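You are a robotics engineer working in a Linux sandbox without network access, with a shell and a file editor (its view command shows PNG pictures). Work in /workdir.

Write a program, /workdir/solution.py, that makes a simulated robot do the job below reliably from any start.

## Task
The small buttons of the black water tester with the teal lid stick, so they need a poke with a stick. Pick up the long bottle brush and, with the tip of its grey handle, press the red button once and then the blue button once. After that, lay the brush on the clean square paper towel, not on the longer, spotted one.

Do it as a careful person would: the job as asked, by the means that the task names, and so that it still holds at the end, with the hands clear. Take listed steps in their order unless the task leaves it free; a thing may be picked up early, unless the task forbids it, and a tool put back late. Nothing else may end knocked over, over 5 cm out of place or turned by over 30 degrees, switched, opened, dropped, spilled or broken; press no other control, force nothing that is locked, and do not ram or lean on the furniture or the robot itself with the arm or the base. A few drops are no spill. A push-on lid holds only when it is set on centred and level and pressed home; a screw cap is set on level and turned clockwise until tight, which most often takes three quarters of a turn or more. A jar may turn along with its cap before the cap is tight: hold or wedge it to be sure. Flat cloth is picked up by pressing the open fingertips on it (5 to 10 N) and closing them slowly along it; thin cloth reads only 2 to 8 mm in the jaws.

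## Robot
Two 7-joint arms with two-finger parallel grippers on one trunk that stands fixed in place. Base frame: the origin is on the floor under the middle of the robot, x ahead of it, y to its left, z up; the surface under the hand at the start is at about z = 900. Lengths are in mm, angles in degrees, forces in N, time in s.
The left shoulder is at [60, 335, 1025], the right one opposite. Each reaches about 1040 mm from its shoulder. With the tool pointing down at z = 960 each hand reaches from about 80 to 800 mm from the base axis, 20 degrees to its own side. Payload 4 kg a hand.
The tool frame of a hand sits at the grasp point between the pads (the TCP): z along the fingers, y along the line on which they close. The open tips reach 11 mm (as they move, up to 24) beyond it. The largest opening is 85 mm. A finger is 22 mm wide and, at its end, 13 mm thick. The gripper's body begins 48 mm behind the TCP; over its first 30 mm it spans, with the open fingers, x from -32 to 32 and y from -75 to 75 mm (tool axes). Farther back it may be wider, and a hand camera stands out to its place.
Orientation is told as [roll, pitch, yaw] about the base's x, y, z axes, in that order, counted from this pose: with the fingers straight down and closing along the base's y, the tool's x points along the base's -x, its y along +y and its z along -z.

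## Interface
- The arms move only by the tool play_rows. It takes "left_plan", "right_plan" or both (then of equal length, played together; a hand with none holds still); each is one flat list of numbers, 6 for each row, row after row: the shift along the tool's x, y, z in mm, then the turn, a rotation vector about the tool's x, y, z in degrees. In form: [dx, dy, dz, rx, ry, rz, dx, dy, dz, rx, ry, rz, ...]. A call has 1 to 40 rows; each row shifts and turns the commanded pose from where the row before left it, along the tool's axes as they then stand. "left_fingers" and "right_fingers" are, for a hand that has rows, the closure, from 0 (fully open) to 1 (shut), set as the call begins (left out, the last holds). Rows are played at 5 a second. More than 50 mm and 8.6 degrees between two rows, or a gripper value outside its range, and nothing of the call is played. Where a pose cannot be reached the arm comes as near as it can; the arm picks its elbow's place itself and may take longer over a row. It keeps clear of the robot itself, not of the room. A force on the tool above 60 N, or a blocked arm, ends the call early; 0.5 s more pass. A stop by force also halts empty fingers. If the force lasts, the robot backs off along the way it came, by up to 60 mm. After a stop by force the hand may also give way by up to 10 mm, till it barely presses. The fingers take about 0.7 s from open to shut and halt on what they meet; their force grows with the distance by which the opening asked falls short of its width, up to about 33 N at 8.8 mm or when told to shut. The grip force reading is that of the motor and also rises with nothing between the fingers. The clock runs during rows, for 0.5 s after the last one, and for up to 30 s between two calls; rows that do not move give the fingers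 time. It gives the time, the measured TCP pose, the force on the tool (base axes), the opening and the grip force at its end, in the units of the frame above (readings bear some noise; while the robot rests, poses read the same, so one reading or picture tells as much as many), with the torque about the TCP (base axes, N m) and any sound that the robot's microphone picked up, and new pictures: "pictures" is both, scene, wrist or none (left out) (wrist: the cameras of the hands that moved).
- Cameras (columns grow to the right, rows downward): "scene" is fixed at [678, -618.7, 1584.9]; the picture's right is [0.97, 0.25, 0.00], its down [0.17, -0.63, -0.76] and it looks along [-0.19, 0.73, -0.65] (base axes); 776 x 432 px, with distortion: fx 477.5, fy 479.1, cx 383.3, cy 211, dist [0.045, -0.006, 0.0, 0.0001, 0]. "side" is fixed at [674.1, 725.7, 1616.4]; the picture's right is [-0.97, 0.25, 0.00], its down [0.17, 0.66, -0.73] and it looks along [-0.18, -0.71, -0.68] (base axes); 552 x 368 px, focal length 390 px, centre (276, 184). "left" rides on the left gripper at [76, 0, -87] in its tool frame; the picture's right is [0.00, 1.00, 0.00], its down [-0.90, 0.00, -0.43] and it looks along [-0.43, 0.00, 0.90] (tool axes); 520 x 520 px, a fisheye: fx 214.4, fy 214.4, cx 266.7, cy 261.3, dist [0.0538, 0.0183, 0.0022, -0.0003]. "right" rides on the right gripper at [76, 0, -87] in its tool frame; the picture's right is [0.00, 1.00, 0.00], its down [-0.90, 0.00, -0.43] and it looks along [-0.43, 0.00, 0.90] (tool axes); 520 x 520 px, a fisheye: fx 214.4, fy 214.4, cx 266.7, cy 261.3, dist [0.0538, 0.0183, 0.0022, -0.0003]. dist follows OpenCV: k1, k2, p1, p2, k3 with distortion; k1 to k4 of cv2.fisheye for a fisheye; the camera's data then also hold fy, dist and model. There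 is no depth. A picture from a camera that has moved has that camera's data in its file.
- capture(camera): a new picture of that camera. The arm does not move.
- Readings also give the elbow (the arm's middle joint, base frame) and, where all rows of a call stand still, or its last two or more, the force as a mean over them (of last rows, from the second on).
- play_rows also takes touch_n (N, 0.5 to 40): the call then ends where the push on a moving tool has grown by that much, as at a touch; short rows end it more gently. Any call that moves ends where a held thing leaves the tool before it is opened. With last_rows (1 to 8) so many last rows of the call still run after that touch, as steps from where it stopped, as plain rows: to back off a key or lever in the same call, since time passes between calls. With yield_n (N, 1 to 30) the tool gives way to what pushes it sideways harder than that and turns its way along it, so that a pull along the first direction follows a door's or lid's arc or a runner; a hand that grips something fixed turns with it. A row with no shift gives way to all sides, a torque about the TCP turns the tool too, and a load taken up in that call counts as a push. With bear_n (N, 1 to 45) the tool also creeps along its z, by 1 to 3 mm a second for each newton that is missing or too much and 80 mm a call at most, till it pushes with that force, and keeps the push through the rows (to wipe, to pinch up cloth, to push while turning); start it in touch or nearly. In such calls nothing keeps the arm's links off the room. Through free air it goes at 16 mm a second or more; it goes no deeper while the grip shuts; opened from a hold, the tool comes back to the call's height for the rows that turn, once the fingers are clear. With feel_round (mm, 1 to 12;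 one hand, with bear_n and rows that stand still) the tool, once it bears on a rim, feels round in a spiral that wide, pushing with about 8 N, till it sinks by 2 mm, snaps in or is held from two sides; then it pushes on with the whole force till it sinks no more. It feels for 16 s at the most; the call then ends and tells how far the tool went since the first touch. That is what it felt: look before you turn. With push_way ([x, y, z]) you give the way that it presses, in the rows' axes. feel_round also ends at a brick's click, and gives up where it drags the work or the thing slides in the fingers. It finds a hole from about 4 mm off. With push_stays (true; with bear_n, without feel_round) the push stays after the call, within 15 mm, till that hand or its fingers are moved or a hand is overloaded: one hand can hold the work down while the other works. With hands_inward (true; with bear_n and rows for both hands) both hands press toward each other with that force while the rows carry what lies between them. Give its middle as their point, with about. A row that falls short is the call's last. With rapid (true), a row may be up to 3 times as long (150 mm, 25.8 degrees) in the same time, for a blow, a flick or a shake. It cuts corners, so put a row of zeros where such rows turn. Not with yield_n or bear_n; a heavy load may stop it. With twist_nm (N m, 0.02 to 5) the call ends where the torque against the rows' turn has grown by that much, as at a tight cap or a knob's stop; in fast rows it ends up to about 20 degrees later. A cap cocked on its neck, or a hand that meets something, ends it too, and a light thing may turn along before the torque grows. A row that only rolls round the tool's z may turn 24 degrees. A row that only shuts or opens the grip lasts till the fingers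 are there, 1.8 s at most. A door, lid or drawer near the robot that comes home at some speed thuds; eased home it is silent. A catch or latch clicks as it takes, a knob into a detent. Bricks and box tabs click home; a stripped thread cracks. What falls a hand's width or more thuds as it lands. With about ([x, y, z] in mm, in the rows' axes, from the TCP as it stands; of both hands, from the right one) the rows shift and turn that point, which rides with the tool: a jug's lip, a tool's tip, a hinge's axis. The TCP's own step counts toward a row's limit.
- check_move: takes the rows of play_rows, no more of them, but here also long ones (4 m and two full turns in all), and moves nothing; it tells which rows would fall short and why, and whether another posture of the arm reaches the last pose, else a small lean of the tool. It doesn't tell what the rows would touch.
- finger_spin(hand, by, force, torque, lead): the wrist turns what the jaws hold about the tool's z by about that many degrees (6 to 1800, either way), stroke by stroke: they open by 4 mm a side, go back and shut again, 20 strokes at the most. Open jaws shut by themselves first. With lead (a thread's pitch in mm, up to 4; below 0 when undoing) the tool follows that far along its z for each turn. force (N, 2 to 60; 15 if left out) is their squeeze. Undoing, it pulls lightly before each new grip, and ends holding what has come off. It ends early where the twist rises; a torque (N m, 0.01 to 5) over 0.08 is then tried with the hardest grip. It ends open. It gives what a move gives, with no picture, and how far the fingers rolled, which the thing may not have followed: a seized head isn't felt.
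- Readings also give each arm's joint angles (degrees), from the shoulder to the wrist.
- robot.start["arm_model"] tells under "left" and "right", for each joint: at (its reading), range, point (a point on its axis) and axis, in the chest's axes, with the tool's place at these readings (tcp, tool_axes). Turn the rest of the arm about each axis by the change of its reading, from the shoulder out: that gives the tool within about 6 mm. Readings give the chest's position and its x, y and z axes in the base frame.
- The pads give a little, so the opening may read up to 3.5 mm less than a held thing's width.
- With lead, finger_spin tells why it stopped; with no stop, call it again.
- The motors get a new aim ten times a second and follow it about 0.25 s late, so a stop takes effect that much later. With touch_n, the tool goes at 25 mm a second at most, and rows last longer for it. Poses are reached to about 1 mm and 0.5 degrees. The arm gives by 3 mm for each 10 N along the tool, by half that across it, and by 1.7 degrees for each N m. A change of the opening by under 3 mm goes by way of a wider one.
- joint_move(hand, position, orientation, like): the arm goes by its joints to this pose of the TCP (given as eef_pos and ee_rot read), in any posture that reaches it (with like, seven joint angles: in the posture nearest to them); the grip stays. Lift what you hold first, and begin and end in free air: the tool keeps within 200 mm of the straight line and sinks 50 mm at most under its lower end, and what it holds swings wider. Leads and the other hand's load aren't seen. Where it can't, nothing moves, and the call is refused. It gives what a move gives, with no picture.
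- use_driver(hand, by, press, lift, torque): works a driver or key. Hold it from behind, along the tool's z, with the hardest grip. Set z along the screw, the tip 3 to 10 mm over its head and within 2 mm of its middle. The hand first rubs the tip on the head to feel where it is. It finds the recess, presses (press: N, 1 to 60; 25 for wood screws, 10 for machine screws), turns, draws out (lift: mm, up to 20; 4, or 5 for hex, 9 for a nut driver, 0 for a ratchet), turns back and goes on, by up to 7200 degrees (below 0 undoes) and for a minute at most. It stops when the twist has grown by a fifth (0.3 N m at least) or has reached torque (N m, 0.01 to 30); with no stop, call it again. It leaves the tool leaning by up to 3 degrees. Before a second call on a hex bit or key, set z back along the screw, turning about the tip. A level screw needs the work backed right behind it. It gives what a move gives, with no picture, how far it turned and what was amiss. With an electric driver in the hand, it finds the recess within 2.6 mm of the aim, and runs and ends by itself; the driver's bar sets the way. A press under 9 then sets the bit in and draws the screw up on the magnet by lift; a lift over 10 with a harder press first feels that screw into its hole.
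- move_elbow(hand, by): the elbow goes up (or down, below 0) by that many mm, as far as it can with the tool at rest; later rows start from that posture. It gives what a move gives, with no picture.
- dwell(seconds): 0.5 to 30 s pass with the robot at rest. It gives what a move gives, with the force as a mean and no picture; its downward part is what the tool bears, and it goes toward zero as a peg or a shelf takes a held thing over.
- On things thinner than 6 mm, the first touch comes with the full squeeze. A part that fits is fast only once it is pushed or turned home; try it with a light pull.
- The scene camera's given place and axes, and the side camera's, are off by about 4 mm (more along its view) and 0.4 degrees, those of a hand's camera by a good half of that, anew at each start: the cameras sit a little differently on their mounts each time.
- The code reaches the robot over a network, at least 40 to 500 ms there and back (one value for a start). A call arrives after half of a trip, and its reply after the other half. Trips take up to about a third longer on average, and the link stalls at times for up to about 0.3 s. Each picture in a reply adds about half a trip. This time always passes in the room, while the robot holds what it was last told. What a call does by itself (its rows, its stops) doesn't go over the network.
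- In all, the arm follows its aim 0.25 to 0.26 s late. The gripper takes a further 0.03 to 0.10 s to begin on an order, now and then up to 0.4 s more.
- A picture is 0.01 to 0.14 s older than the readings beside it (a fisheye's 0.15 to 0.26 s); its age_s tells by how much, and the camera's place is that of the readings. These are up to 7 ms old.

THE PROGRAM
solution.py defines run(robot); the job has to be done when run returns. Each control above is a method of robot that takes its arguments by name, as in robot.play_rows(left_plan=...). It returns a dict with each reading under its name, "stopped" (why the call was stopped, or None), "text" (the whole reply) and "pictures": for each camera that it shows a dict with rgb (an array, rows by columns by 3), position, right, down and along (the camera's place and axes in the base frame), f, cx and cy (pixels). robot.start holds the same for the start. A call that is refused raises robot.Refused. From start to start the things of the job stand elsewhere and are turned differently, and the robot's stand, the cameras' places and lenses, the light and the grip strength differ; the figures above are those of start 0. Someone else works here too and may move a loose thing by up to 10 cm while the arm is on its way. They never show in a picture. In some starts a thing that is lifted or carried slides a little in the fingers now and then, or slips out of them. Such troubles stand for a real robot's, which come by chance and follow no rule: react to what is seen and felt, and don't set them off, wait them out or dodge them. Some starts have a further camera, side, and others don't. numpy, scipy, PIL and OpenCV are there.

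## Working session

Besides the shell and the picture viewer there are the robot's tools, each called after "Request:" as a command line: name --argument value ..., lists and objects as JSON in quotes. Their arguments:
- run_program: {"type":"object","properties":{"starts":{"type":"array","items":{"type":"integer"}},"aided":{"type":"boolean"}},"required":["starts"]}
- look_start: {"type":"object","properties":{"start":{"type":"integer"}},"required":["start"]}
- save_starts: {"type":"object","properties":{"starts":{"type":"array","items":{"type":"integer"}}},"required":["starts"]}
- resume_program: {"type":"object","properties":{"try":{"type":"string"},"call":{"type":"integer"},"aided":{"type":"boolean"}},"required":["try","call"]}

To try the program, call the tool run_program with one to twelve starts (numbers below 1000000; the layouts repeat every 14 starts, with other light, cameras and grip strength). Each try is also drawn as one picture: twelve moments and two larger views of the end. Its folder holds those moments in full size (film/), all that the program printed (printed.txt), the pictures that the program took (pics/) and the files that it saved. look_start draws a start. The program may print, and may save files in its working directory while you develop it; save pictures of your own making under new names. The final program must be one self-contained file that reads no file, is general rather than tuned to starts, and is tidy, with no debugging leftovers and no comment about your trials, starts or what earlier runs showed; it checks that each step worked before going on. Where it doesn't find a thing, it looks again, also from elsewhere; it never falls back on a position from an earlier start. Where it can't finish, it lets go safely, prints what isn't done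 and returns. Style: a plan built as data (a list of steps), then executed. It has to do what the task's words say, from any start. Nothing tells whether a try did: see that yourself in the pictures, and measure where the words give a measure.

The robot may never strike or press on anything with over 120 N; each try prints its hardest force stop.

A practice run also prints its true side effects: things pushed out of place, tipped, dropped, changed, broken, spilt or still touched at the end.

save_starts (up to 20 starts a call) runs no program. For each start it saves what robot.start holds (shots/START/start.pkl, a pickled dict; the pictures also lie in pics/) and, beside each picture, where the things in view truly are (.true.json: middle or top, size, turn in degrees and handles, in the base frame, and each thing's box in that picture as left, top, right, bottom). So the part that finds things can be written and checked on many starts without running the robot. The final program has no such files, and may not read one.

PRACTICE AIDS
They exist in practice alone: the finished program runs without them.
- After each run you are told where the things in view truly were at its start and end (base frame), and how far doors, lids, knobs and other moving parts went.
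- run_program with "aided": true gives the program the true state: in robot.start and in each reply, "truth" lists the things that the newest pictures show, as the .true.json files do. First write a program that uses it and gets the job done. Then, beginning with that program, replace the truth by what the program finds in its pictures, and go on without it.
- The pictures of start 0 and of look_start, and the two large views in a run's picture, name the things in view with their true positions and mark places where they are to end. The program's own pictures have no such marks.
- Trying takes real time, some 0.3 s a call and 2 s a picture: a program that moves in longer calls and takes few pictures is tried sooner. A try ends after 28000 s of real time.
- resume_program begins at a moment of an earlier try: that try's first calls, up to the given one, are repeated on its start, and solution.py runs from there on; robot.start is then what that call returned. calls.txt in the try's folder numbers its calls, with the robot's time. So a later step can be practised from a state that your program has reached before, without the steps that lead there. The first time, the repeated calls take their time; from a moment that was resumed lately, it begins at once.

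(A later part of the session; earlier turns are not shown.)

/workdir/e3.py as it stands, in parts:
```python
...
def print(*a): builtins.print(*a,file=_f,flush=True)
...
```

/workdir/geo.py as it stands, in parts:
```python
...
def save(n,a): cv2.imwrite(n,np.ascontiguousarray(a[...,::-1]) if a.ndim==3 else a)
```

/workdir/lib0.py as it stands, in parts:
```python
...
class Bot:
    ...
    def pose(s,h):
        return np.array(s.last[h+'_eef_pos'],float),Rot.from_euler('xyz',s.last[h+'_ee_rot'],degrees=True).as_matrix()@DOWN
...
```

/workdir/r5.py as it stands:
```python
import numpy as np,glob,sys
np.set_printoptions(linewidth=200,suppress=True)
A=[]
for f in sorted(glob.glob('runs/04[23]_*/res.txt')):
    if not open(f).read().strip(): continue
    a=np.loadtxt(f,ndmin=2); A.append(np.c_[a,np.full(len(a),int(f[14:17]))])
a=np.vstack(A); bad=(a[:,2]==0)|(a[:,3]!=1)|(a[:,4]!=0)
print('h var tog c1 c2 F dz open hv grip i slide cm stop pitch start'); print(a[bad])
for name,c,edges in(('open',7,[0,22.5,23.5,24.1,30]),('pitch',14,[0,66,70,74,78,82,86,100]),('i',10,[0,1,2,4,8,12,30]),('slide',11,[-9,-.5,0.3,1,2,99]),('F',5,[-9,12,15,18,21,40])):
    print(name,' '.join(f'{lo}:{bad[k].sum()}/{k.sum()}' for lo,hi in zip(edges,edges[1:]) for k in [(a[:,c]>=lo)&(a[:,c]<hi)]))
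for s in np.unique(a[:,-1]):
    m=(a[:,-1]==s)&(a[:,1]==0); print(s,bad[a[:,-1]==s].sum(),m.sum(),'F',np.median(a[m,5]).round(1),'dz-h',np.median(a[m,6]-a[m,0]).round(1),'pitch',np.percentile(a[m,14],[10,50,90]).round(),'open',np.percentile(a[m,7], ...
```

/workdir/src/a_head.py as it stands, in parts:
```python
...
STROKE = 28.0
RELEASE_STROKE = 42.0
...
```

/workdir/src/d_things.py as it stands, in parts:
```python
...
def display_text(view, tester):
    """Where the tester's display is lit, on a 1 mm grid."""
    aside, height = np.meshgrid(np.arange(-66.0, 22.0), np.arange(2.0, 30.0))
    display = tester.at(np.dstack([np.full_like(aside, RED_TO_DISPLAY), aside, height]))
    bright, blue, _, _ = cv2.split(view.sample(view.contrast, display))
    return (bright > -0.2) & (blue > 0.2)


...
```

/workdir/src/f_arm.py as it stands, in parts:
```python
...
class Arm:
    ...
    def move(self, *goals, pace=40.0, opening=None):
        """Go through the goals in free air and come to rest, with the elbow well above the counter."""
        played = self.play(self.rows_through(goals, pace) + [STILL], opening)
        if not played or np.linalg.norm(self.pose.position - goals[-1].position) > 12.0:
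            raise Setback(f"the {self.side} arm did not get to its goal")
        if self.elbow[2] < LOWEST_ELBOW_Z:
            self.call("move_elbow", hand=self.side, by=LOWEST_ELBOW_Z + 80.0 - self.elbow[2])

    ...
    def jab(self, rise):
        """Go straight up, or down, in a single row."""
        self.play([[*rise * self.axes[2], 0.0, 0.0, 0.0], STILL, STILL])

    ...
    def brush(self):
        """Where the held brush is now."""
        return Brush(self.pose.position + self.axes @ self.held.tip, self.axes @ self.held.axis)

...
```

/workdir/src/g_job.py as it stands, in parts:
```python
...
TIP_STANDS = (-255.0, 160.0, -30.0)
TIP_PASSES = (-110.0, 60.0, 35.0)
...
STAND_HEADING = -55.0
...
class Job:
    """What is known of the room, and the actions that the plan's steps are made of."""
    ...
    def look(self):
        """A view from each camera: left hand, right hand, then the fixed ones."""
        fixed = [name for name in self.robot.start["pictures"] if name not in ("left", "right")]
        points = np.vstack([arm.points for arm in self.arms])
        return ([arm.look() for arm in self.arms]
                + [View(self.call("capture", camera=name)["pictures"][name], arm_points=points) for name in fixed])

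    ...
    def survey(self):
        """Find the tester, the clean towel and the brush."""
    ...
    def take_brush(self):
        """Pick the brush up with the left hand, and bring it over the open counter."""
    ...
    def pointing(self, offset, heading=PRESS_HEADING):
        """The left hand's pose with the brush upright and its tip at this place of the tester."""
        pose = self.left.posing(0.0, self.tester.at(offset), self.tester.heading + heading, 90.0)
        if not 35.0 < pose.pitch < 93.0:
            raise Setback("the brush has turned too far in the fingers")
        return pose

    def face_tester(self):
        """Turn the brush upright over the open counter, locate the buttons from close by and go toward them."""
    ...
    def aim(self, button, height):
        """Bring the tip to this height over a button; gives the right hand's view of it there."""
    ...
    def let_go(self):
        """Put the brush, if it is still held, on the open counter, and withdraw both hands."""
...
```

View /workdir/z.png

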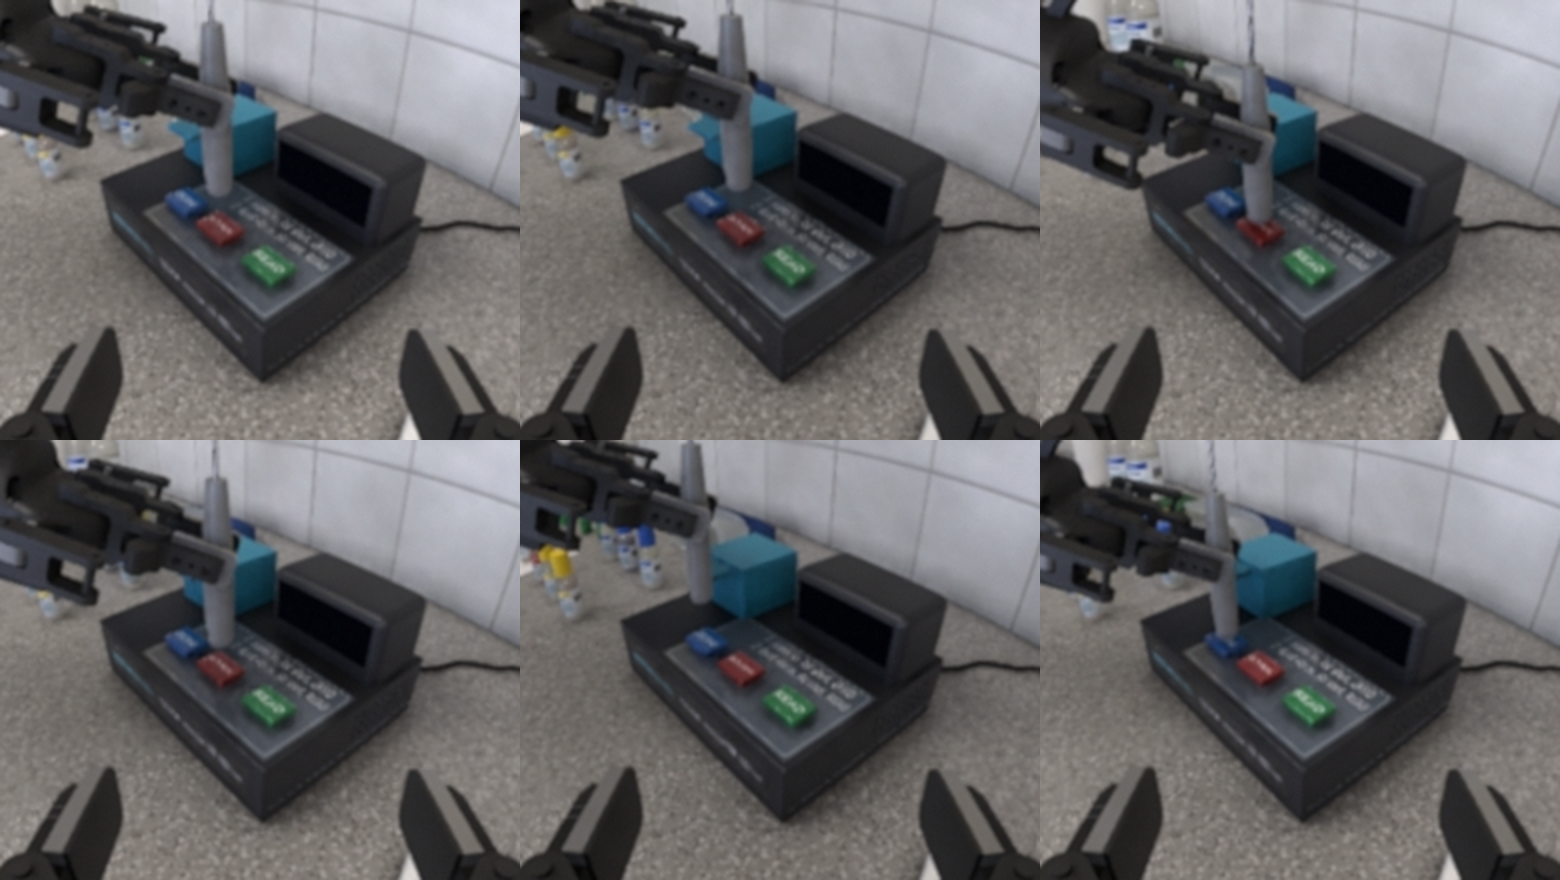

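```bash
cd /workdir && python r5.py; cat build.py; ls runs | sed 's/_start.*//' | uniq -c | tr '\n' ' '; for f in x1.py x2.py x3.py x4.py; do echo "== $f"; head -c 1500 $f; done
```

```text
h var tog c1 c2 F dz open hv grip i slide cm stop pitch start
[[  4.3   0.    0.    2.    0.   19.1  12.   24.2   4.9   1.    6.    0.8   0.    0.   76.8 207. ]
 [  3.7   1.    0.    2.    0.   11.8  13.4  24.4   4.2   4.    1.    2.4   0.    0.   77.4 203. ]
 [  2.5   0.    0.    1.    0.   17.1  11.2  24.3   3.9  10.    3.    2.    0.    0.   71.7 203. ]
 [  2.5   0.    0.    2.    0.   17.7  10.3  20.9   2.6   4.    0.    1.5   0.    0.   69.6 204. ]
 [  5.7   0.    0.    2.    0.   13.9  15.8  24.    5.3   2.   18.    3.    0.    0.   81.4 207. ]
 [  7.1   0.    0.    2.    0.   12.5  15.3  24.3   6.7   4.    0.    0.7   0.    0.   69.5 207. ]
 [ -2.    0.    0.    1.    0.   25.2   5.7  24.3  -2.9   4.   10.    0.7   0.    0.   75.5 207. ]
 [  6.4   1.    1.    3.    0.   -0.6  27.5  23.7   6.4   5.    3.   18.9   0.    0.   71.5 207. ]
 [  0.5   1.    0.    1.    0.   20.2   7.7  24.2  -1.7   9.   13.    0.1   0.    0.   79.9 207. ]
 [ -0.8   1.    0.    1.    0.   22.8   6.1  24.2  -2.8   9.   17.    0.2   0.    0.   81.3 207. ]
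 [  4.2   1.    0.    1.    0.   10.3  17.2  21.1   1.7   4.   10.    6.5   0.    0.   74.5 208. ]
 [  2.6   0.    0.    1.    0.   17.9   9.7  17.5   2.9  24.    0.    0.2   0.    0.   80.5 208. ]
 [  5.6   0.    0.    2.    0.   12.8  13.8  20.8   4.2   6.    0.    2.    0.    0.   70.2 209. ]
 [  4.8   1.    0.    2.    0.    9.7  16.5  24.2   4.2   3.    5.    4.4   0.    0.   71.1 211. ]
 [  5.4   1.    1.    3.    0.   -1.   48.4  15.6   3.3   3.    7.   50.8   0.    1.   76.  211. ]
 [  2.6   0.    0.    2.    0.   16.2  13.   17.5   2.3  12.    0.    3.4   0.    0.   70.1 211. ]]
open 0:6/135 22.5:0/33 23.5:2/96 24.1:8/733
pitch 0:0/0 66:2/217 70:5/317 74:5/190 78:4/179 82:0/70 86:0/24
i 0:5/182 1:1/62 2:2/122 4:3/213 8:2/167 12:3/251
slide -9:0/37 -0.5:3/258 0.3:3/346 1:1/243 2:9/113
F -9:5/73 12:3/236 15:4/337 18:2/236 21:2/115
200.0 0 80 F 18.9 dz-h 7.3 pitch [69. 75. 83.] open [23.8 24.3 24.5]
201.0 0 14 F 20.0 dz-h 7.3 pitch [69. 70. 73.] open [17.6 20.8 24.3]
202.0 0 12 F 17.2 dz-h 7.7 pitch [69. 70. 71.] open [17.9 21.6 24.6]
203.0 2 80 F 18.5 dz-h 7.4 pitch [70. 76. 83.] open [24.  24.4 24.5]
204.0 1 31 F 17.2 dz-h 7.1 pitch [70. 77. 83.] open [17.5 23.5 24.4]
205.0 0 58 F 18.6 dz-h 7.4 pitch [69. 70. 76.] open [23.  24.4 24.5]
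207.0 7 100 F 19.0 dz-h 7.2 pitch [69. 75. 82.] open [24.2 24.3 24.5]
208.0 2 26 F 17.6 dz-h 7.1 pitch [69. 73. 78.] open [20.4 24.2 24.5]
209.0 1 57 F 18.1 dz-h 7.3 pitch [69. 73. 80.] open [20.9 24.3 24.5]
210.0 0 17 F 18.0 dz-h 7.6 pitch [69. 70. 73.] open [17.5 23.6 24.7]
211.0 3 25 F 17.3 dz-h 7.4 pitch [69. 70. 85.] open [17.5 24.1 24.2]
import sys,glob
s='\n\n\n'.join(open(f).read().strip('\n') for f in sorted(glob.glob('/workdir/src/*.py')))+'\n'
for extra in sys.argv[1:]: s+='\n\n'+open(extra).read()
open('/workdir/solution.py','w').write(s); compile(s,'solution.py','exec')
      1 002       6 003      10 004       1 005       1 006       1 007       1 008       1 009       1 010       1 011       1 012       1 013       1 014       1 015       1 016       1 017       1 018       1 019       2 020      12 021       1 022      12 023       8 024       6 025      12 026       6 027      12 028      12 029       6 030       6 031       1 032       4 033       3 034      12 035      10 036       1 037      10 038      12 039       1 040       1 041       1 042      12 043      12 044 == x1.py
MODES={'d12/1':(12,1,42),'d17/2':(17,2,42),'d17/1':(17,1,42),'d23/2':(23,2,42)}
def run(robot):
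    job=Job(robot); res={k:'' for k in MODES}; F={k:[] for k in MODES}
    for _ in range(4):
        try: job.survey(); job.take_brush(); job.face_tester(); job.aim('red',30.); break
        except Setback as e: job.let_go()
    L=job.left; lit=lambda v:int(display_text(v,job.tester).sum()>60)
    try:
        s=lit(job.aim('red',5.))
        for i in range(10):
            for k,(d,n,up) in MODES.items():
                u=np.r_[L.axes[2],0,0,0]; st=L.brush.tip[2]-job.tester.origin[2]+d; c0=L.clicks
                L.play([-st/n*u]*n+[STILL]*2); c1=L.clicks; a=lit(job.right.look()); F[k].append(robot.dwell(seconds=.5)['left_force'][2] if i==0 else np.nan)
                L.play([up*u]); b=lit(job.aim('red',5.)); c2=L.clicks
                res[k]+=('.' if a!=s else 'P')+('' if b==a else 'R')+('' if (c1-c0,c2-c1)==(1,0) else f'[{c1-c0}{c2-c1}]'); s=b
    except Setback as e: print(e)
    print(' '.join(f'{k} {res[k]} F{np.nanmax(F[k]+[0]):.0f}' for k in res),'w',L.opening)
== x2.py
def run(robot):
    job=Job(robot); out=[]
    for _ in range(4):
        try: job.survey(); job.take_brush(); job.face_tester(); job.aim('red',30.); break
        except Setback as e: job.let_go()
    L=job.left; rng=np.random.default_rng(int(abs(job.tester.origin[0]*1e4)))
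    def look():
        r=robot.capture(camera='right'); tr=r['truth']; tr=tr['things'] if isinstance(tr,dict) else tr
        t=[t for t in tr if t['name']=='bottle brush'][0]; v=View(r['pictures']['right'],85,job.right.mount_offset)
        return int(display_text(v,job.tester).sum()>60),t['handles'][0][2]-55-L.pose.position[2],v
    try:
        s,dz,v=look()
        for i in range(90):
            h=rng.uniform(1,11); st=(18,25,33)[i%3]
            if i%9==0: L.hold(fit_held(v,L.brush,L.axes[:,1]))
            L.move(job.pointing((0,0,h)),pace=25.); h=L.pose.position[2]+dz-969; z0=L.pose.position[2]
            u=np.r_[L.axes[2],0,0,0]; c0=L.clicks
            r=robot.play_rows(left_plan=np.ravel([-st*u,STILL,STILL]).tolist()); c1=(r.get('heard') or '').count('click'); L._read(r,L.pose.heading); z1=L.pose.position[2]
            L.play([42*u]); b,dz,v=look()
            out.append((h,st,b!=s,c1,L.clicks-c0,r['left_force'][2],z0-z1,L.opening)); s=b
    except Setback as e: print(e)
    np.savetxt('res.txt',out,'%.1f'); print(len(out))
== x3.py
def run(robot):
    job=Job(robot); out=[]
    for _ in range(5):
        try: job.survey(); job.take_brush(); job.face_tester(); job.aim('red',30.); break
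        except Setback as e: job.let_go()
    L=job.left; rng=np.random.default_rng(int(abs(job.tester.origin[0]*1e4)))
    def look():
        r=robot.capture(camera='right'); tr=r['truth']; tr=tr['things'] if isinstance(tr,dict) else tr
        t=[t for t in tr if t['name']=='bottle brush'][0]; v=View(r['pictures']['right'],85,job.right.mount_offset)
        return int(display_text(v,job.tester).sum()>60),t['handles'][0][2]-55-L.pose.position[2],v
    try:
        s,dz,v=look()
        for i in range(150):
            h=rng.uniform(-2,6); st=(22,28)[i%2]
            if i%6==0:
                seen=fit_held(v,L.brush,L.axes[:,1])
                if seen.score>.6: L.hold(seen)
            c0=job.clicks
            g=job.pointing((0,0,h)); g.position[2]=969+h-dz
            L.move(g,pace=25.); h=L.pose.position[2]+dz-969; z0=L.pose.position[2]; hv=L.brush.tip[2]-969
            u=np.r_[L.axes[2],0,0,0]
            r=job.call('play_rows',left_plan=np.ravel([-st*u,STILL,STILL]).tolist()); c1=job.clicks-c0; z1=L.pose.position[2]
            L.jab(42.); b,dz,v=look()
            out.append((h,st,b!=s,c1,job.clicks-c0-c1,r['left_force'][2],z0-z1,L.opening,hv)); s=b
    except Setback as e: print(e)
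    np.savetxt('res.txt',out,'%.1f'); print(len(out))
== x4.py
_play=Arm.play; _X=dict(done=False)
def _play2(s,rows,opening=None,**o):
    if 'phase' not in _X: _X['phase']=int(abs(_S['job'].robot.start['right_eef_pos'][0])*10)%6
    if s.side=='left' and s.held is not None and not _X['done']:
        w=_where(); j=_S['job']; ph=_X['phase']
        hit={0:w=='face_tester',1:w=='face_tester',2:w=='face_tester' and s.brush.axis[2]>.9,3:w=='press.aim',4:w=='take_brush',5:w=='lay_on_towel'}[ph]
        if hit:
            _X['done']=True; n=max(1,int(len(rows)*(0.6,1,0.6,0.5,0.7,0.5)[ph])); print('FORCED DROP phase',ph)
            _play(s,rows[:n]); h=s.held; s.held=None; _play(s,[STILL]*2,40.); s.held=h
            return _play(s,[STILL]*4,0.)
    return _play(s,rows,opening,**o)
Arm.play=_play2
ATTEMPTS=4
```

```bash
cd /workdir && cat > solution.py <<'E'
def run(robot):
    s=robot.start
    print(s['text'])
    robot.capture(camera='right')
    r=robot.dwell(seconds=1.0); print(r['text'])
    r=robot.capture(camera='right')
    tr=r.get('truth'); tr=tr['things'] if isinstance(tr,dict) else tr
    for t in tr:
        if 'button' in t['name'] or 'brush' in t['name']: print(t)
E
```

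```text
(no output)
```

Request:
resume_program --try "044_start305" --call 32 --aided true

```text
start 305: the program ran to its end; ended at 71 s after 3 calls; force stops 0; side effects: bottle brush is still touched; picture: runs/045_start305/film.png
truly, at the start (base frame, mm): bottle brush middle [518.0, -93.0, 932.0], turned -162.0 degrees; power button middle [830.0, 55.0, 966.0], slid to -0.0 (shut 0.0, open 3.0); zero button middle [830.0, 98.0, 966.0], slid to -0.0 (shut 0.0, open 3.0); spare paper towel middle [500.0, 350.0, 900.0]; pool thermometer middle [780.0, -150.0, 907.0], turned -70.0 degrees; tablet tub middle [760.0, -280.0, 930.0], turned -90.0 degrees; read button middle [830.0, 5.0, 966.0], slid to -0.0 (shut 0.0, open 3.0); chlorine tablet middle [760.0, -308.0, 911.0], turned -90.0 degrees; top right test bench drawer middle [701.0, -163.0, 769.0], slid to 0.0 (shut 0.0, open 655.0); chlorine tablet middle [788.0, -280.0, 911.0], turned -90.0 degrees
truly, at the end (base frame, mm): bottle brush middle [824.0, 59.0, 1131.0], turned -36.0 degrees; power button middle [830.0, 55.0, 963.0], slid to 3.0 (shut 0.0, open 3.0); zero button middle [830.0, 98.0, 966.0], slid to -0.0 (shut 0.0, open 3.0); spare paper towel middle [500.0, 350.0, 900.0]; read button middle [830.0, 5.0, 966.0], slid to -0.0 (shut 0.0, open 3.0); photometer middle [880.0, 80.0, 957.0], turned -90.0 degrees; photometer lid middle [901.0, 140.0, 991.0], turned to -0.0 degrees (shut 0.0, open 88.0); pool thermometer middle [780.0, -150.0, 907.0], turned -70.0 degrees; tablet tub middle [760.0, -280.0, 930.0], turned -90.0 degrees; spare sample bottle cap middle [900.0, -270.0, 1023.0], turned -84.0 degrees; chlorine tablet middle [760.0, -308.0, 911.0], turned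 -90.0 degrees; spare sample bottle middle [900.0, -270.0, 964.0], turned -84.0 degrees; yellow dropper cap middle [790.0, 340.0, 971.0], turned -85.0 degrees; top right test bench drawer middle [701.0, -163.0, 769.0], slid to 0.0 (shut 0.0, open 655.0); blue dropper cap middle [900.0, 340.0, 971.0], turned -94.0 degrees; dpd dye dropper middle [790.0, 340.0, 940.0], turned -85.0 degrees
truly, parts that move: power button slides from 0 (shut) to 3 (open) mm: -0 at the start, -0 to 3 on the way, 3 at the end; zero button slides from 0 (shut) to 3 (open) mm: -0 at the start, -0 to -0 on the way, -0 at the end; read button slides from 0 (shut) to 3 (open) mm: -0 at the start, -0 to -0 on the way, -0 at the end; top right test bench drawer slides from 0 (shut) to 655 (open) mm: 0 at the start, 0 to 0 on the way, 0 at the end; photometer lid turns from 0 (shut) to 88 (open) degrees: -0 at the start, -0 to -0 on the way, -0 at the end; second right test bench drawer slides from 0 (shut) to 655 (open) mm: 0 at the start, 0 to 0 on the way, 0 at the end
clock: 69.2
left_eef_pos: [821.9, 62.8, 1032.7]
left_ee_rot: [-0.9, 70.8, 135.8]
left_force: [-2.7, -0.5, 19.0]
left_mean force: [-2.45, 0.04, 18.88]
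left_wrist_torque: [-0.19, -0.09, -0.02]
left_gripper_width: 24.4
left_gripper_force: 24.2
left_joint angles: [-22.1, 62.1, -62.8, 79.4, -71.9, -1.9, 127.5]
left_elbow: [395.9, 476.7, 1228.5]
right_eef_pos: [734.2, -93.7, 1051.5]
right_ee_rot: [0.6, 72.8, -130.6]
right_force: [-0.4, -0.4, -0.9]
right_mean force: [0.24, 0.16, 0.15]
right_wrist_torque: [0.01, -0.01, -0.01]
right_gripper_width: 85.3
right_gripper_force: 0.1
right_joint angles: [140.9, -60.8, 106.2, 98.4, 4.9, -1.8, 56.7]
right_elbow: [350.8, -549.5, 1235.3]
left joints allow a turn about the tool's z of: [290.0, -360.0]
chest position: [-0.5, 0.0, 1024.8]
chest axes: [[1.0, 0.0, 0.0006], [0.0, 1.0, 0.0], [-0.0006, 0.0, 1.0]]
heard: click
clock: 71.1
left_eef_pos: [822.0, 62.8, 1032.7]
left_ee_rot: [-0.9, 70.8, 135.8]
left_force: [-1.9, 1.2, 19.1]
left_mean force: [-2.42, -0.15, 18.91]
left_wrist_torque: [-0.22, -0.08, -0.01]
left_gripper_width: 24.4
left_gripper_force: 24.9
left_joint angles: [-22.1, 62.2, -62.9, 79.4, -71.8, -1.9, 127.5]
left_elbow: [401.3, 477.6, 1224.7]
right_eef_pos: [734.3, -93.7, 1051.4]
right_ee_rot: [0.6, 72.8, -130.6]
right_force: [-0.2, 0.2, -1.1]
right_mean force: [-0.09, -0.24, 0.09]
right_wrist_torque: [0.0, -0.02, 0.03]
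right_gripper_width: 85.3
right_gripper_force: 0.1
right_joint angles: [140.8, -60.8, 106.2, 98.4, 4.9, -1.9, 56.7]
right_elbow: [350.8, -549.5, 1235.3]
chest position: [-0.4, 0.0, 1024.8]
chest axes: [[1.0, 0.0, 0.0006], [0.0, 1.0, 0.0], [-0.0006, 0.0, 1.0]]
{'name': 'bottle brush', 'centre': [824.0, 59.0, 1131.0], 'size': [328.0, 58.0, 65.0], 'yaw': -36.0, 'tilt': 84, 'foot_top_z': [964.0, 1298.0], 'handles': [[831.0, 54.0, 1017.0]]}
{'name': 'power button', 'centre': [830.0, 55.0, 963.0], 'handles': [[830.0, 55.0, 966.0]], 'moves': 'slides', 'axis': [0.0, 0.0, -1.0], 'now': 3.0, 'shut_open': [0.0, 3.0]}
{'name': 'zero button', 'centre': [830.0, 98.0, 966.0], 'handles': [[830.0, 98.0, 969.0]], 'moves': 'slides', 'axis': [0.0, 0.0, -1.0], 'now': -0.0, 'shut_open': [0.0, 3.0]}
{'name': 'read button', 'centre': [830.0, 5.0, 966.0], 'handles': [[830.0, 5.0, 969.0]], 'moves': 'slides', 'axis': [0.0, 0.0, -1.0], 'now': -0.0, 'shut_open': [0.0, 3.0]}
```

```bash
cd /workdir && ls runs/045_start305/pics | tail; python - <<'E'
from PIL import Image
import glob
n=sorted(glob.glob('runs/045_start305/pics/*_right.png'))[-2:]
W=Image.new('RGB',(2*520,440))
for i,k in enumerate(n):
    W.paste(Image.open(k).crop((140,130,400,350)).resize((520,440),Image.LANCZOS),(i*520,0))
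W.save('z.png')
E
```

```text
042_right.json
042_right.png
045_right.json
045_right.png
```

View /workdir/z.png

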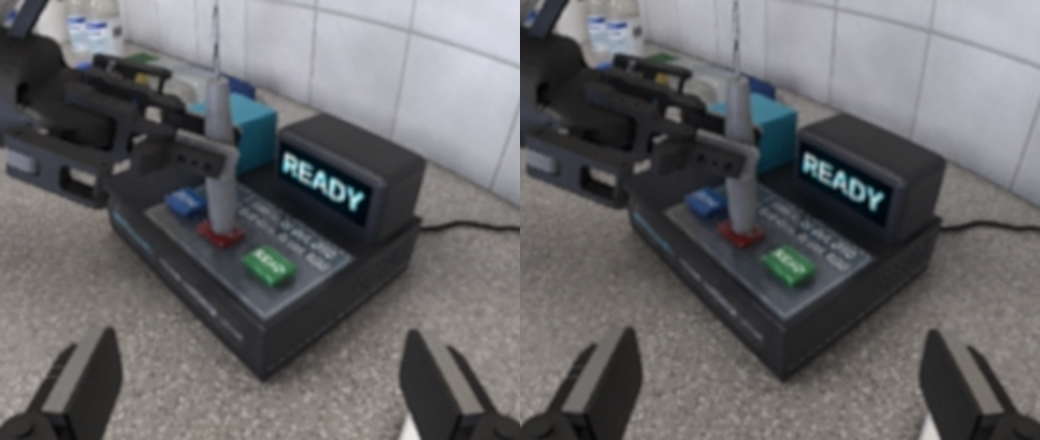

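```bash
cd /workdir && cat > solution.py <<'E'
import numpy as np
def run(robot):
    s=robot.start
    print(s['clock'], s.get('heard'), s['left_eef_pos'])
    p=robot.capture(camera='right')['pictures']['right']['rgb'][195:250,275:335].astype(int)
    print('lit', ((p[...,1]>150)&(p[...,2]-p[...,0]>25)).sum())
E
```

```text
(no output)
```

Request:
resume_program --try "044_start305" --call 33 --aided true

```text
start 305: the program ran to its end; ended at 71 s after 1 calls; force stops 0; side effects: bottle brush is still touched; picture: runs/046_start305/film.png
truly, at the start (base frame, mm): bottle brush middle [518.0, -93.0, 932.0], turned -162.0 degrees; power button middle [830.0, 55.0, 966.0], slid to -0.0 (shut 0.0, open 3.0); zero button middle [830.0, 98.0, 966.0], slid to -0.0 (shut 0.0, open 3.0); spare paper towel middle [500.0, 350.0, 900.0]; pool thermometer middle [780.0, -150.0, 907.0], turned -70.0 degrees; tablet tub middle [760.0, -280.0, 930.0], turned -90.0 degrees; read button middle [830.0, 5.0, 966.0], slid to -0.0 (shut 0.0, open 3.0); chlorine tablet middle [760.0, -308.0, 911.0], turned -90.0 degrees; top right test bench drawer middle [701.0, -163.0, 769.0], slid to 0.0 (shut 0.0, open 655.0); chlorine tablet middle [788.0, -280.0, 911.0], turned -90.0 degrees
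truly, at the end (base frame, mm): bottle brush middle [826.0, 58.0, 1153.0], turned -37.0 degrees; power button middle [830.0, 55.0, 966.0], slid to -0.0 (shut 0.0, open 3.0); zero button middle [830.0, 98.0, 966.0], slid to -0.0 (shut 0.0, open 3.0); spare paper towel middle [500.0, 350.0, 900.0]; read button middle [830.0, 5.0, 966.0], slid to -0.0 (shut 0.0, open 3.0); photometer lid middle [901.0, 140.0, 991.0], turned to -0.0 degrees (shut 0.0, open 88.0); photometer middle [880.0, 80.0, 957.0], turned -90.0 degrees; pool thermometer middle [780.0, -150.0, 907.0], turned -70.0 degrees; tablet tub middle [760.0, -280.0, 930.0], turned -90.0 degrees; spare sample bottle cap middle [900.0, -270.0, 1023.0], turned -84.0 degrees; chlorine tablet middle [760.0, -308.0, 911.0], turned -90.0 degrees; spare sample bottle middle [900.0, -270.0, 964.0], turned -84.0 degrees; yellow dropper cap middle [790.0, 340.0, 971.0], turned -85.0 degrees; blue dropper cap middle [900.0, 340.0, 971.0], turned -94.0 degrees; dpd dye dropper middle [790.0, 340.0, 940.0], turned -85.0 degrees; edta titrant dropper middle [900.0, 340.0, 940.0], turned -94.0 degrees
truly, parts that move: power button slides from 0 (shut) to 3 (open) mm: -0 at the start, -0 to 3 on the way, -0 at the end; zero button slides from 0 (shut) to 3 (open) mm: -0 at the start, -0 to -0 on the way, -0 at the end; read button slides from 0 (shut) to 3 (open) mm: -0 at the start, -0 to -0 on the way, -0 at the end; top right test bench drawer slides from 0 (shut) to 655 (open) mm: 0 at the start, 0 to 0 on the way, 0 at the end; photometer lid turns from 0 (shut) to 88 (open) degrees: -0 at the start, -0 to -0 on the way, -0 at the end
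70.6 None [821.8, 63.0, 1055.4]
lit 216
```

```bash
cd /workdir && grep -l "did not change\|more clicks" runs/*/printed.txt; echo; for r in 002 005 006 007 008 009 010 011 012 013 014 015 016 017 018 019 020 022; do for d in runs/${r}_*; do echo "== $d $(wc -l < $d/printed.txt) lines"; head -c 700 $d/printed.txt | head -12; done; done | cut -c1-200 | head -170
```

```text
runs/021_start7/printed.txt
runs/023_start23/printed.txt
runs/023_start24/printed.txt
runs/023_start26/printed.txt
runs/023_start30/printed.txt
runs/026_start21/printed.txt
runs/028_start100/printed.txt
runs/028_start103/printed.txt
runs/028_start104/printed.txt
runs/028_start109/printed.txt
runs/038_start150/printed.txt
runs/039_start207/printed.txt
runs/044_start305/printed.txt

== runs/002_start6 197 lines
{'left': np.float64(-180.0), 'right': np.float64(180.1)}
[4.5] park right p=[450.4, -329.7, 1200.5] want=[ 450 -330 1200] hp=[60.   0.1] F=[-0.3, -0.8, 1.1] T=[0.01, -0.01, 0.01] w=85.2 gf=0.2 q=[17.9, 11.8, 25.0, 65.6, -5.3, 103.8, 65.4] stop=None ["right 
[9.6] hover left p=[433.2, 219.2, 1130.1] want=[ 433.3  219.  1130. ] hp=[-20.9 -12.1] F=[0.1, 0.1, -0.9] T=[0.0, 0.01, 0.02] w=85.2 gf=0.1 q=[59.1, 34.3, 83.1, 70.3, -27.6, 112.2, 37.1] stop=None ["l
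     hover left {'name': 'bottle brush', 'centre': [519.0, 183.0, 932.0], 'size': [328.0, 58.0, 65.0], 'yaw': -21.0, == runs/005_start13 30 lines
start 65.2 z 1052.4 F [-0.1, 0.3, 0.1] btn -0.0 heard None lit 0 
near 66.6 z 1043.9 F [0.2, -0.1, -0.6] btn -0.0 heard None lit 0 
0 67.6 z 1042.6 F [0.5, -0.6, -0.6] btn -0.0 heard None lit 0 
1 68.8 z 1041.0 F [0.0, 0.0, -0.6] btn -0.0 heard None lit 0 
2 69.8 z 1041.4 F [0.6, -0.5, -1.0] btn -0.0 heard None lit 0 
3 70.8 z 1040.9 F [-0.6, -0.2, -1.7] btn -0.0 heard None lit 0 
4 71.8 z 1040.3 F [-0.1, -0.2, 0.2] btn 0.2 heard None lit 0 
5 72.8 z 1040.3 F [0.6, 0.5, -0.6] btn 0.2 heard None lit 0 
6 73.9 z 1039.5 F [0.3, -0.1, 0.6] btn 0.9 heard None lit 0 
7 75.2 z 1038.8 F [0.6, -0.4, -0.5] btn 1.6 heard None lit 223 
8 76.1 z 1037.9 F [0.7, 0.3, 1.1] btn 2.3 heard click lit 254 
9 77.== runs/006_start13 18 lines
0 6.0 [(4.7, 'click', 0, 3.0)] after (0, -0.0) None 1048.2
1 8.0 [(5.5, 'click', 1, 3.0)] after (1, -0.0) None 1049.6
2 7.0 [(3.0, 'click', 0, 3.0), (5.2, None, 0, 3.0)] after (0, -0.0) None 1049.1
3 10.0 [(6.7, 'click', 1, 3.0)] after (1, -0.0) None 1048.7
4 7.5 [(1.6, 'click', 1, 1.9), (2.4, None, 1, 3.0), (5.1, None, 1, 3.0)] after (1, -0.0) None 1049.8
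5 9.0 [(3.1, 'click', 0, 3.0), (5.3, None, 0, 3.0)] after (0, -0.0) None 1049.3
6 6.0 [(4.6, 'click', 1, 3.0)] after (1, -0.0) None 1049.0
7 8.0 [(5.6, 'click', 0, 3.0)] after (1, -0.0) None 1048.4
8 7.0 [(2.8, 'click', 0, 3.0), (4.7, None, 0, 3.0)] after (0, -0.0) None 1049.5
9 10.0 [(8.2, 'click', 1, 3.0)] after (1, -0.0) None 1049.0
10 == runs/007_start13 26 lines
0 ['R', 'blue>N'] red> dark click
1 ['R', 'blue>N'] red> X click
2 ['blue>N'] red> dark click
3 ['R', 'blue>N'] red> dark click
4 ['X', 'blue>N'] red> dark click
5 ['R', 'blue>Y'] red> dark click
6 ['R', 'blue>N'] red> dark click
7 ['R', 'blue>N'] red> dark click
8 ['R', 'blue>N'] red> dark click
9 ['R', 'blue>N'] red> dark click
10 ['R', 'blue>N'] red> dark click
11 ['R', 'blue>N'] red> dark click
== runs/008_start13 3 lines
1 .....D...D.........D.D....DD.D........D.D..D...... [1.5 2.6 4.6]
2 ......D...D.......D..............D...D.D..D....D.. [1.2  3.15 4.7 ]
4 D........D..D..D.........................D........ [1.3 2.8 4.3]
== runs/009_start13 3 lines
three in one click, click, click R
bN>- -RbN>- RbN>- RbN>- RbN>- RbN>- RbN>- RbN>- RbN>- RbN>- RbN>- RbN>- RbN>R bN>- RbN>- -RbN>- -RbN>R bN>R bN>R bN>- RbN>R bN>- -RbN>- RbN>- RbN>R bN>R bN>- -RbN>R bN>- -RbN>R bN>- -RbN>- --RbN>- RbN
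0.1 -0.0 -0.0 -0.0 -0.0 -0.0 -0.0 0.2 -0.0 -0.0 -0.0 -0.0 0.7 0.0 0.5 -0.0 0.6 -0.0 -0.0 0.5 -0.0 -0.0 0.3 -0.0 -0.0 -0.0 -0.0 -0.0 0.5 -0.0
== runs/010_start13 5 lines
pitch+14 [-40.  83.] ....D.....DD..................
pitch-14 [-40.  55.] D....................D.......D
side14 [-40.  69.] D.D..D.....D....DD..DD....D.D.
offcentre ...D...D..D....D.D....DD.DD...
slow DD.......D....D.D.....D.D.....
== runs/011_start13 44 lines
0 [-0.0, -0.0, -0.0, -0.0, -0.0, -0.0] 1043.2 1043.2 0 0 
1 [-0.0, -0.0, -0.0, -0.0, -0.0, -0.0] 1042.5 1042.5 0 0 
2 [-0.0, -0.0, -0.0, -0.0, -0.0, -0.0] 1041.9 1041.9 0 0 
3 [-0.0, -0.0, -0.0, -0.0, -0.0, -0.0] 1041.9 1041.9 0 0 
4 [-0.0, -0.0, -0.0, -0.0, -0.0, -0.0] 1041.9 1041.9 0 0 
5 [-0.0, -0.0, -0.0, -0.0, -0.0, -0.0] 1041.9 1041.9 0 0 
6 [-0.0, -0.0, -0.0, -0.0, -0.0, -0.0] 1040.8 1040.8 0 0 
7 [-0.0, -0.0, -0.0, -0.0, -0.0, -0.0] 1040.8 1040.8 0 0 
8 [-0.0, -0.0, -0.0, -0.0, -0.0, -0.0] 1040.8 1040.8 0 0 
9 [0.5, 0.5, 0.5, 0.5, 0.5, 0.5] 1039.8 1039.8 0 0 
10 [0.5, 0.5, 0.5, 0.5, 0.5, 0.5] 1039.8 1039.8 0 0 
11 [0.5, 0.5, 0.5, 0.5, 0.5, 0.5] 1039.8 1039.8 0 0 
== runs/012_start13 5 lines
1 .............2n2n....D....DD
3 ..............DDDD..D.DDDD
6 ..............D.D.........
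14 ..........................
30 ..........................
== runs/013_start4 5 lines
5 ..DD........3....3.. [1.6  2.75 3.9 ]
7 .......D......2..3.. [1.9  3.75 6.5 ]
9 ..2.3............... [4.4  6.55 7.6 ]
11 ...2...23........... [5.   7.85 9.1 ]
[4, 3, 3, 3, 4, 3, 3, 4, 3, 3, 3, 3, 4, 3, 4, 4, 4, 4, 4, 3]
== runs/014_start4 29 lines
Traceback (most recent call last):
  File "solution.py", line 94, in run
    x.scan({'slow':(4,x.rows([0,0,-11],5)+[0.]*6,{}),
    ~~~~~~^^^^^^^^^^^^^^^^^^^^^^^^^^^^^^^^^^^^^^^^^^^
Traceback (most recent call last):
  File "solution.py", line 94, in run
    x.scan({'slow':(4,x.rows([0,0,-11],5)+[0.]*6,{}),
    ~~~~~~^^^^^^^^^^^^^^^^^^^^^^^^^^^^^^^^^^^^^^^^^^^
[-22.6, 47.6, -67.9, 97.5, -57.0, -43.8, 84.3]
slow ............ [2.7  4.95 8.5 ]
bear8 .D....D..... [4.1  7.05 8.3 ]
touch ...........D [-1.7 -0.6  0.3]
fast ........... [ 6.3  8.  23.6]
[-16.0, 39.2, -51.6, 102.3, -37.7, -40.3, 56.1] (np.float64(-9.94108907268159), np.float64(74.4057862043391))
Traceback (most recent call last):
  File "solution.py", line 95, in run
== runs/017_start4 5 lines
[-22.5, 47.8, -68.3, 97.5, -57.2, -44.6, 85.0]
slow ...................D.................... [3.5 4.7 6.5]
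mid .......D................................ [4.7  6.15 8.2 ]
fast ....................................[020n]... [6.1  7.45 9.1 ]
[-21.6, 64.8, -65.3, 110.3, -7.9, -70.6, 58.3] (np.float64(-10.10005147771746), np.float64(88.700007917327))
== runs/018_start13 4 lines
[36.0, 37.0, 26.5, 86.6, -153.3, 5.9, 137.4]
slow ..................D........D..........D. [2.6 3.9 5.9]
mid ........................................ [3.9  5.35 7.5 ]
[53.2, 51.3, 56.1, 97.7, -165.5, 33.4, 128.4] (np.float64(-9.92690562982108), np.float64(77.30226456554382))
== runs/019_start13 8 lines
[-5.0, 40.9, -16.3, 77.6, -75.7, 24.1, 99.8]
[-1.4  1.7 -2.7  1.4 -3.7 -2.   5.9]
[ 0.3  1.6  0.1 -0.1  0.3 -0.4  0. ]
[ 1.1  1.4  1.6 -0.9  2.   0.6 -3. ]
slow .........................D.....D.D.. [2.9 3.7 5.4]
slow-rot ....D..DD....D......D........D...... [1.5 3.8 5.6]
slow-rot550 D..............D........D...D.D..... [2.4 3.9 5.8]
[-16.0, 47.1, -36.8, 79.4, -71.2, 13.8, 106.5] (np.float64(-39.90878578752701), np.float64(66.5038612648891))
== runs/020_start0 3 lines
Setback: the tip does not stay over the button.
Setback: the tip does not stay over the button.
Done: both buttons are pressed and the brush lies on the clean towel.
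== runs/020_start1 9 lines
Setback: the brush is not where it was seen.
Setback: the clean towel is not where it was seen.
Setback: the clean towel is not where it was seen.
Setback: the clean towel is not where it was seen.
Setback: the clean towel is not where it was seen.
Setback: the clean towel is not where it was seen.
Setback: the clean towel is not where it was seen.
Setback: the clean towel is not where it was seen.
Not done: lay the brush on the clean towel.
== runs/022_start13 5 lines
[-5.7, 41.3, -17.1, 77.3, -75.1, 24.4, 99.4]
up3 ..............R..R........................
up10 ...P....................................
up45 ........................................
[-8.5, 47.6, -17.2, 89.6, -127.3, 45.6, 155.9] (np.float64(-40.20161119634176), np.float64(85.80022946465517))
```

```bash
cd /workdir && cat > x9.py <<'E'
N=70
def run(robot):
    job=Job(robot); out=[]; L=job.left; grip=0
    lit=lambda v:int(display_text(v,job.tester).sum()>60)
    last={}
    call0=job.call
    def call(c,**a):
        r=call0(c,**a); last['r']=r; return r
    job.call=call
    for a in job.arms: a.call=call
    def tip():
        tr=last['r']['truth']; tr=tr['things'] if isinstance(tr,dict) else tr
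        return [t for t in tr if t['name']=='bottle brush'][0]['handles'][0][2]-55-969
    while len(out)<N and grip<14:
        grip+=1
        try:
            job.survey(); job.take_brush(); job.face_tester()
            z00=None
            for i in range(12):
                s0=lit(job.aim('red',30.)); c0=job.clicks
                s1=lit(job.aim('red',1.)); h=tip(); hv=L.brush.tip[2]-969; z0=L.pose.position[2]; cm=job.clicks-c0
                z00=z00 or z0-h
                L.jab(-STROKE); F=last['r']['left_force'][2]; z1=L.pose.position[2]; c1=job.clicks-c0-cm
                s2=lit(job.right.look())
                L.jab(RELEASE_STROKE); s3=lit(job.right.look()); sl=(z0-h)-(L.pose.position[2]-tip())
                out.append((h,hv,s1!=s0,s2!=s1,s3!=s2,cm,c1,job.clicks-c0-cm-c1,F,z0-z1,L.opening,grip,i,sl,L.pose.pitch))
                if z00-(z0-h)>14 or len(out)>=N: break
            L.move(job.pointing(TIP_PASSES),job.pointing(TIP_STANDS,STAND_HEADING))
        except (Setback,robot.Refused) as e: print(str(e)[:40],end='; ')
        job.let_go()
    np.savetxt('res.txt',out,'%.1f'); print(len(out),grip)
E
python build.py x9.py
```

```text
(no output)
```

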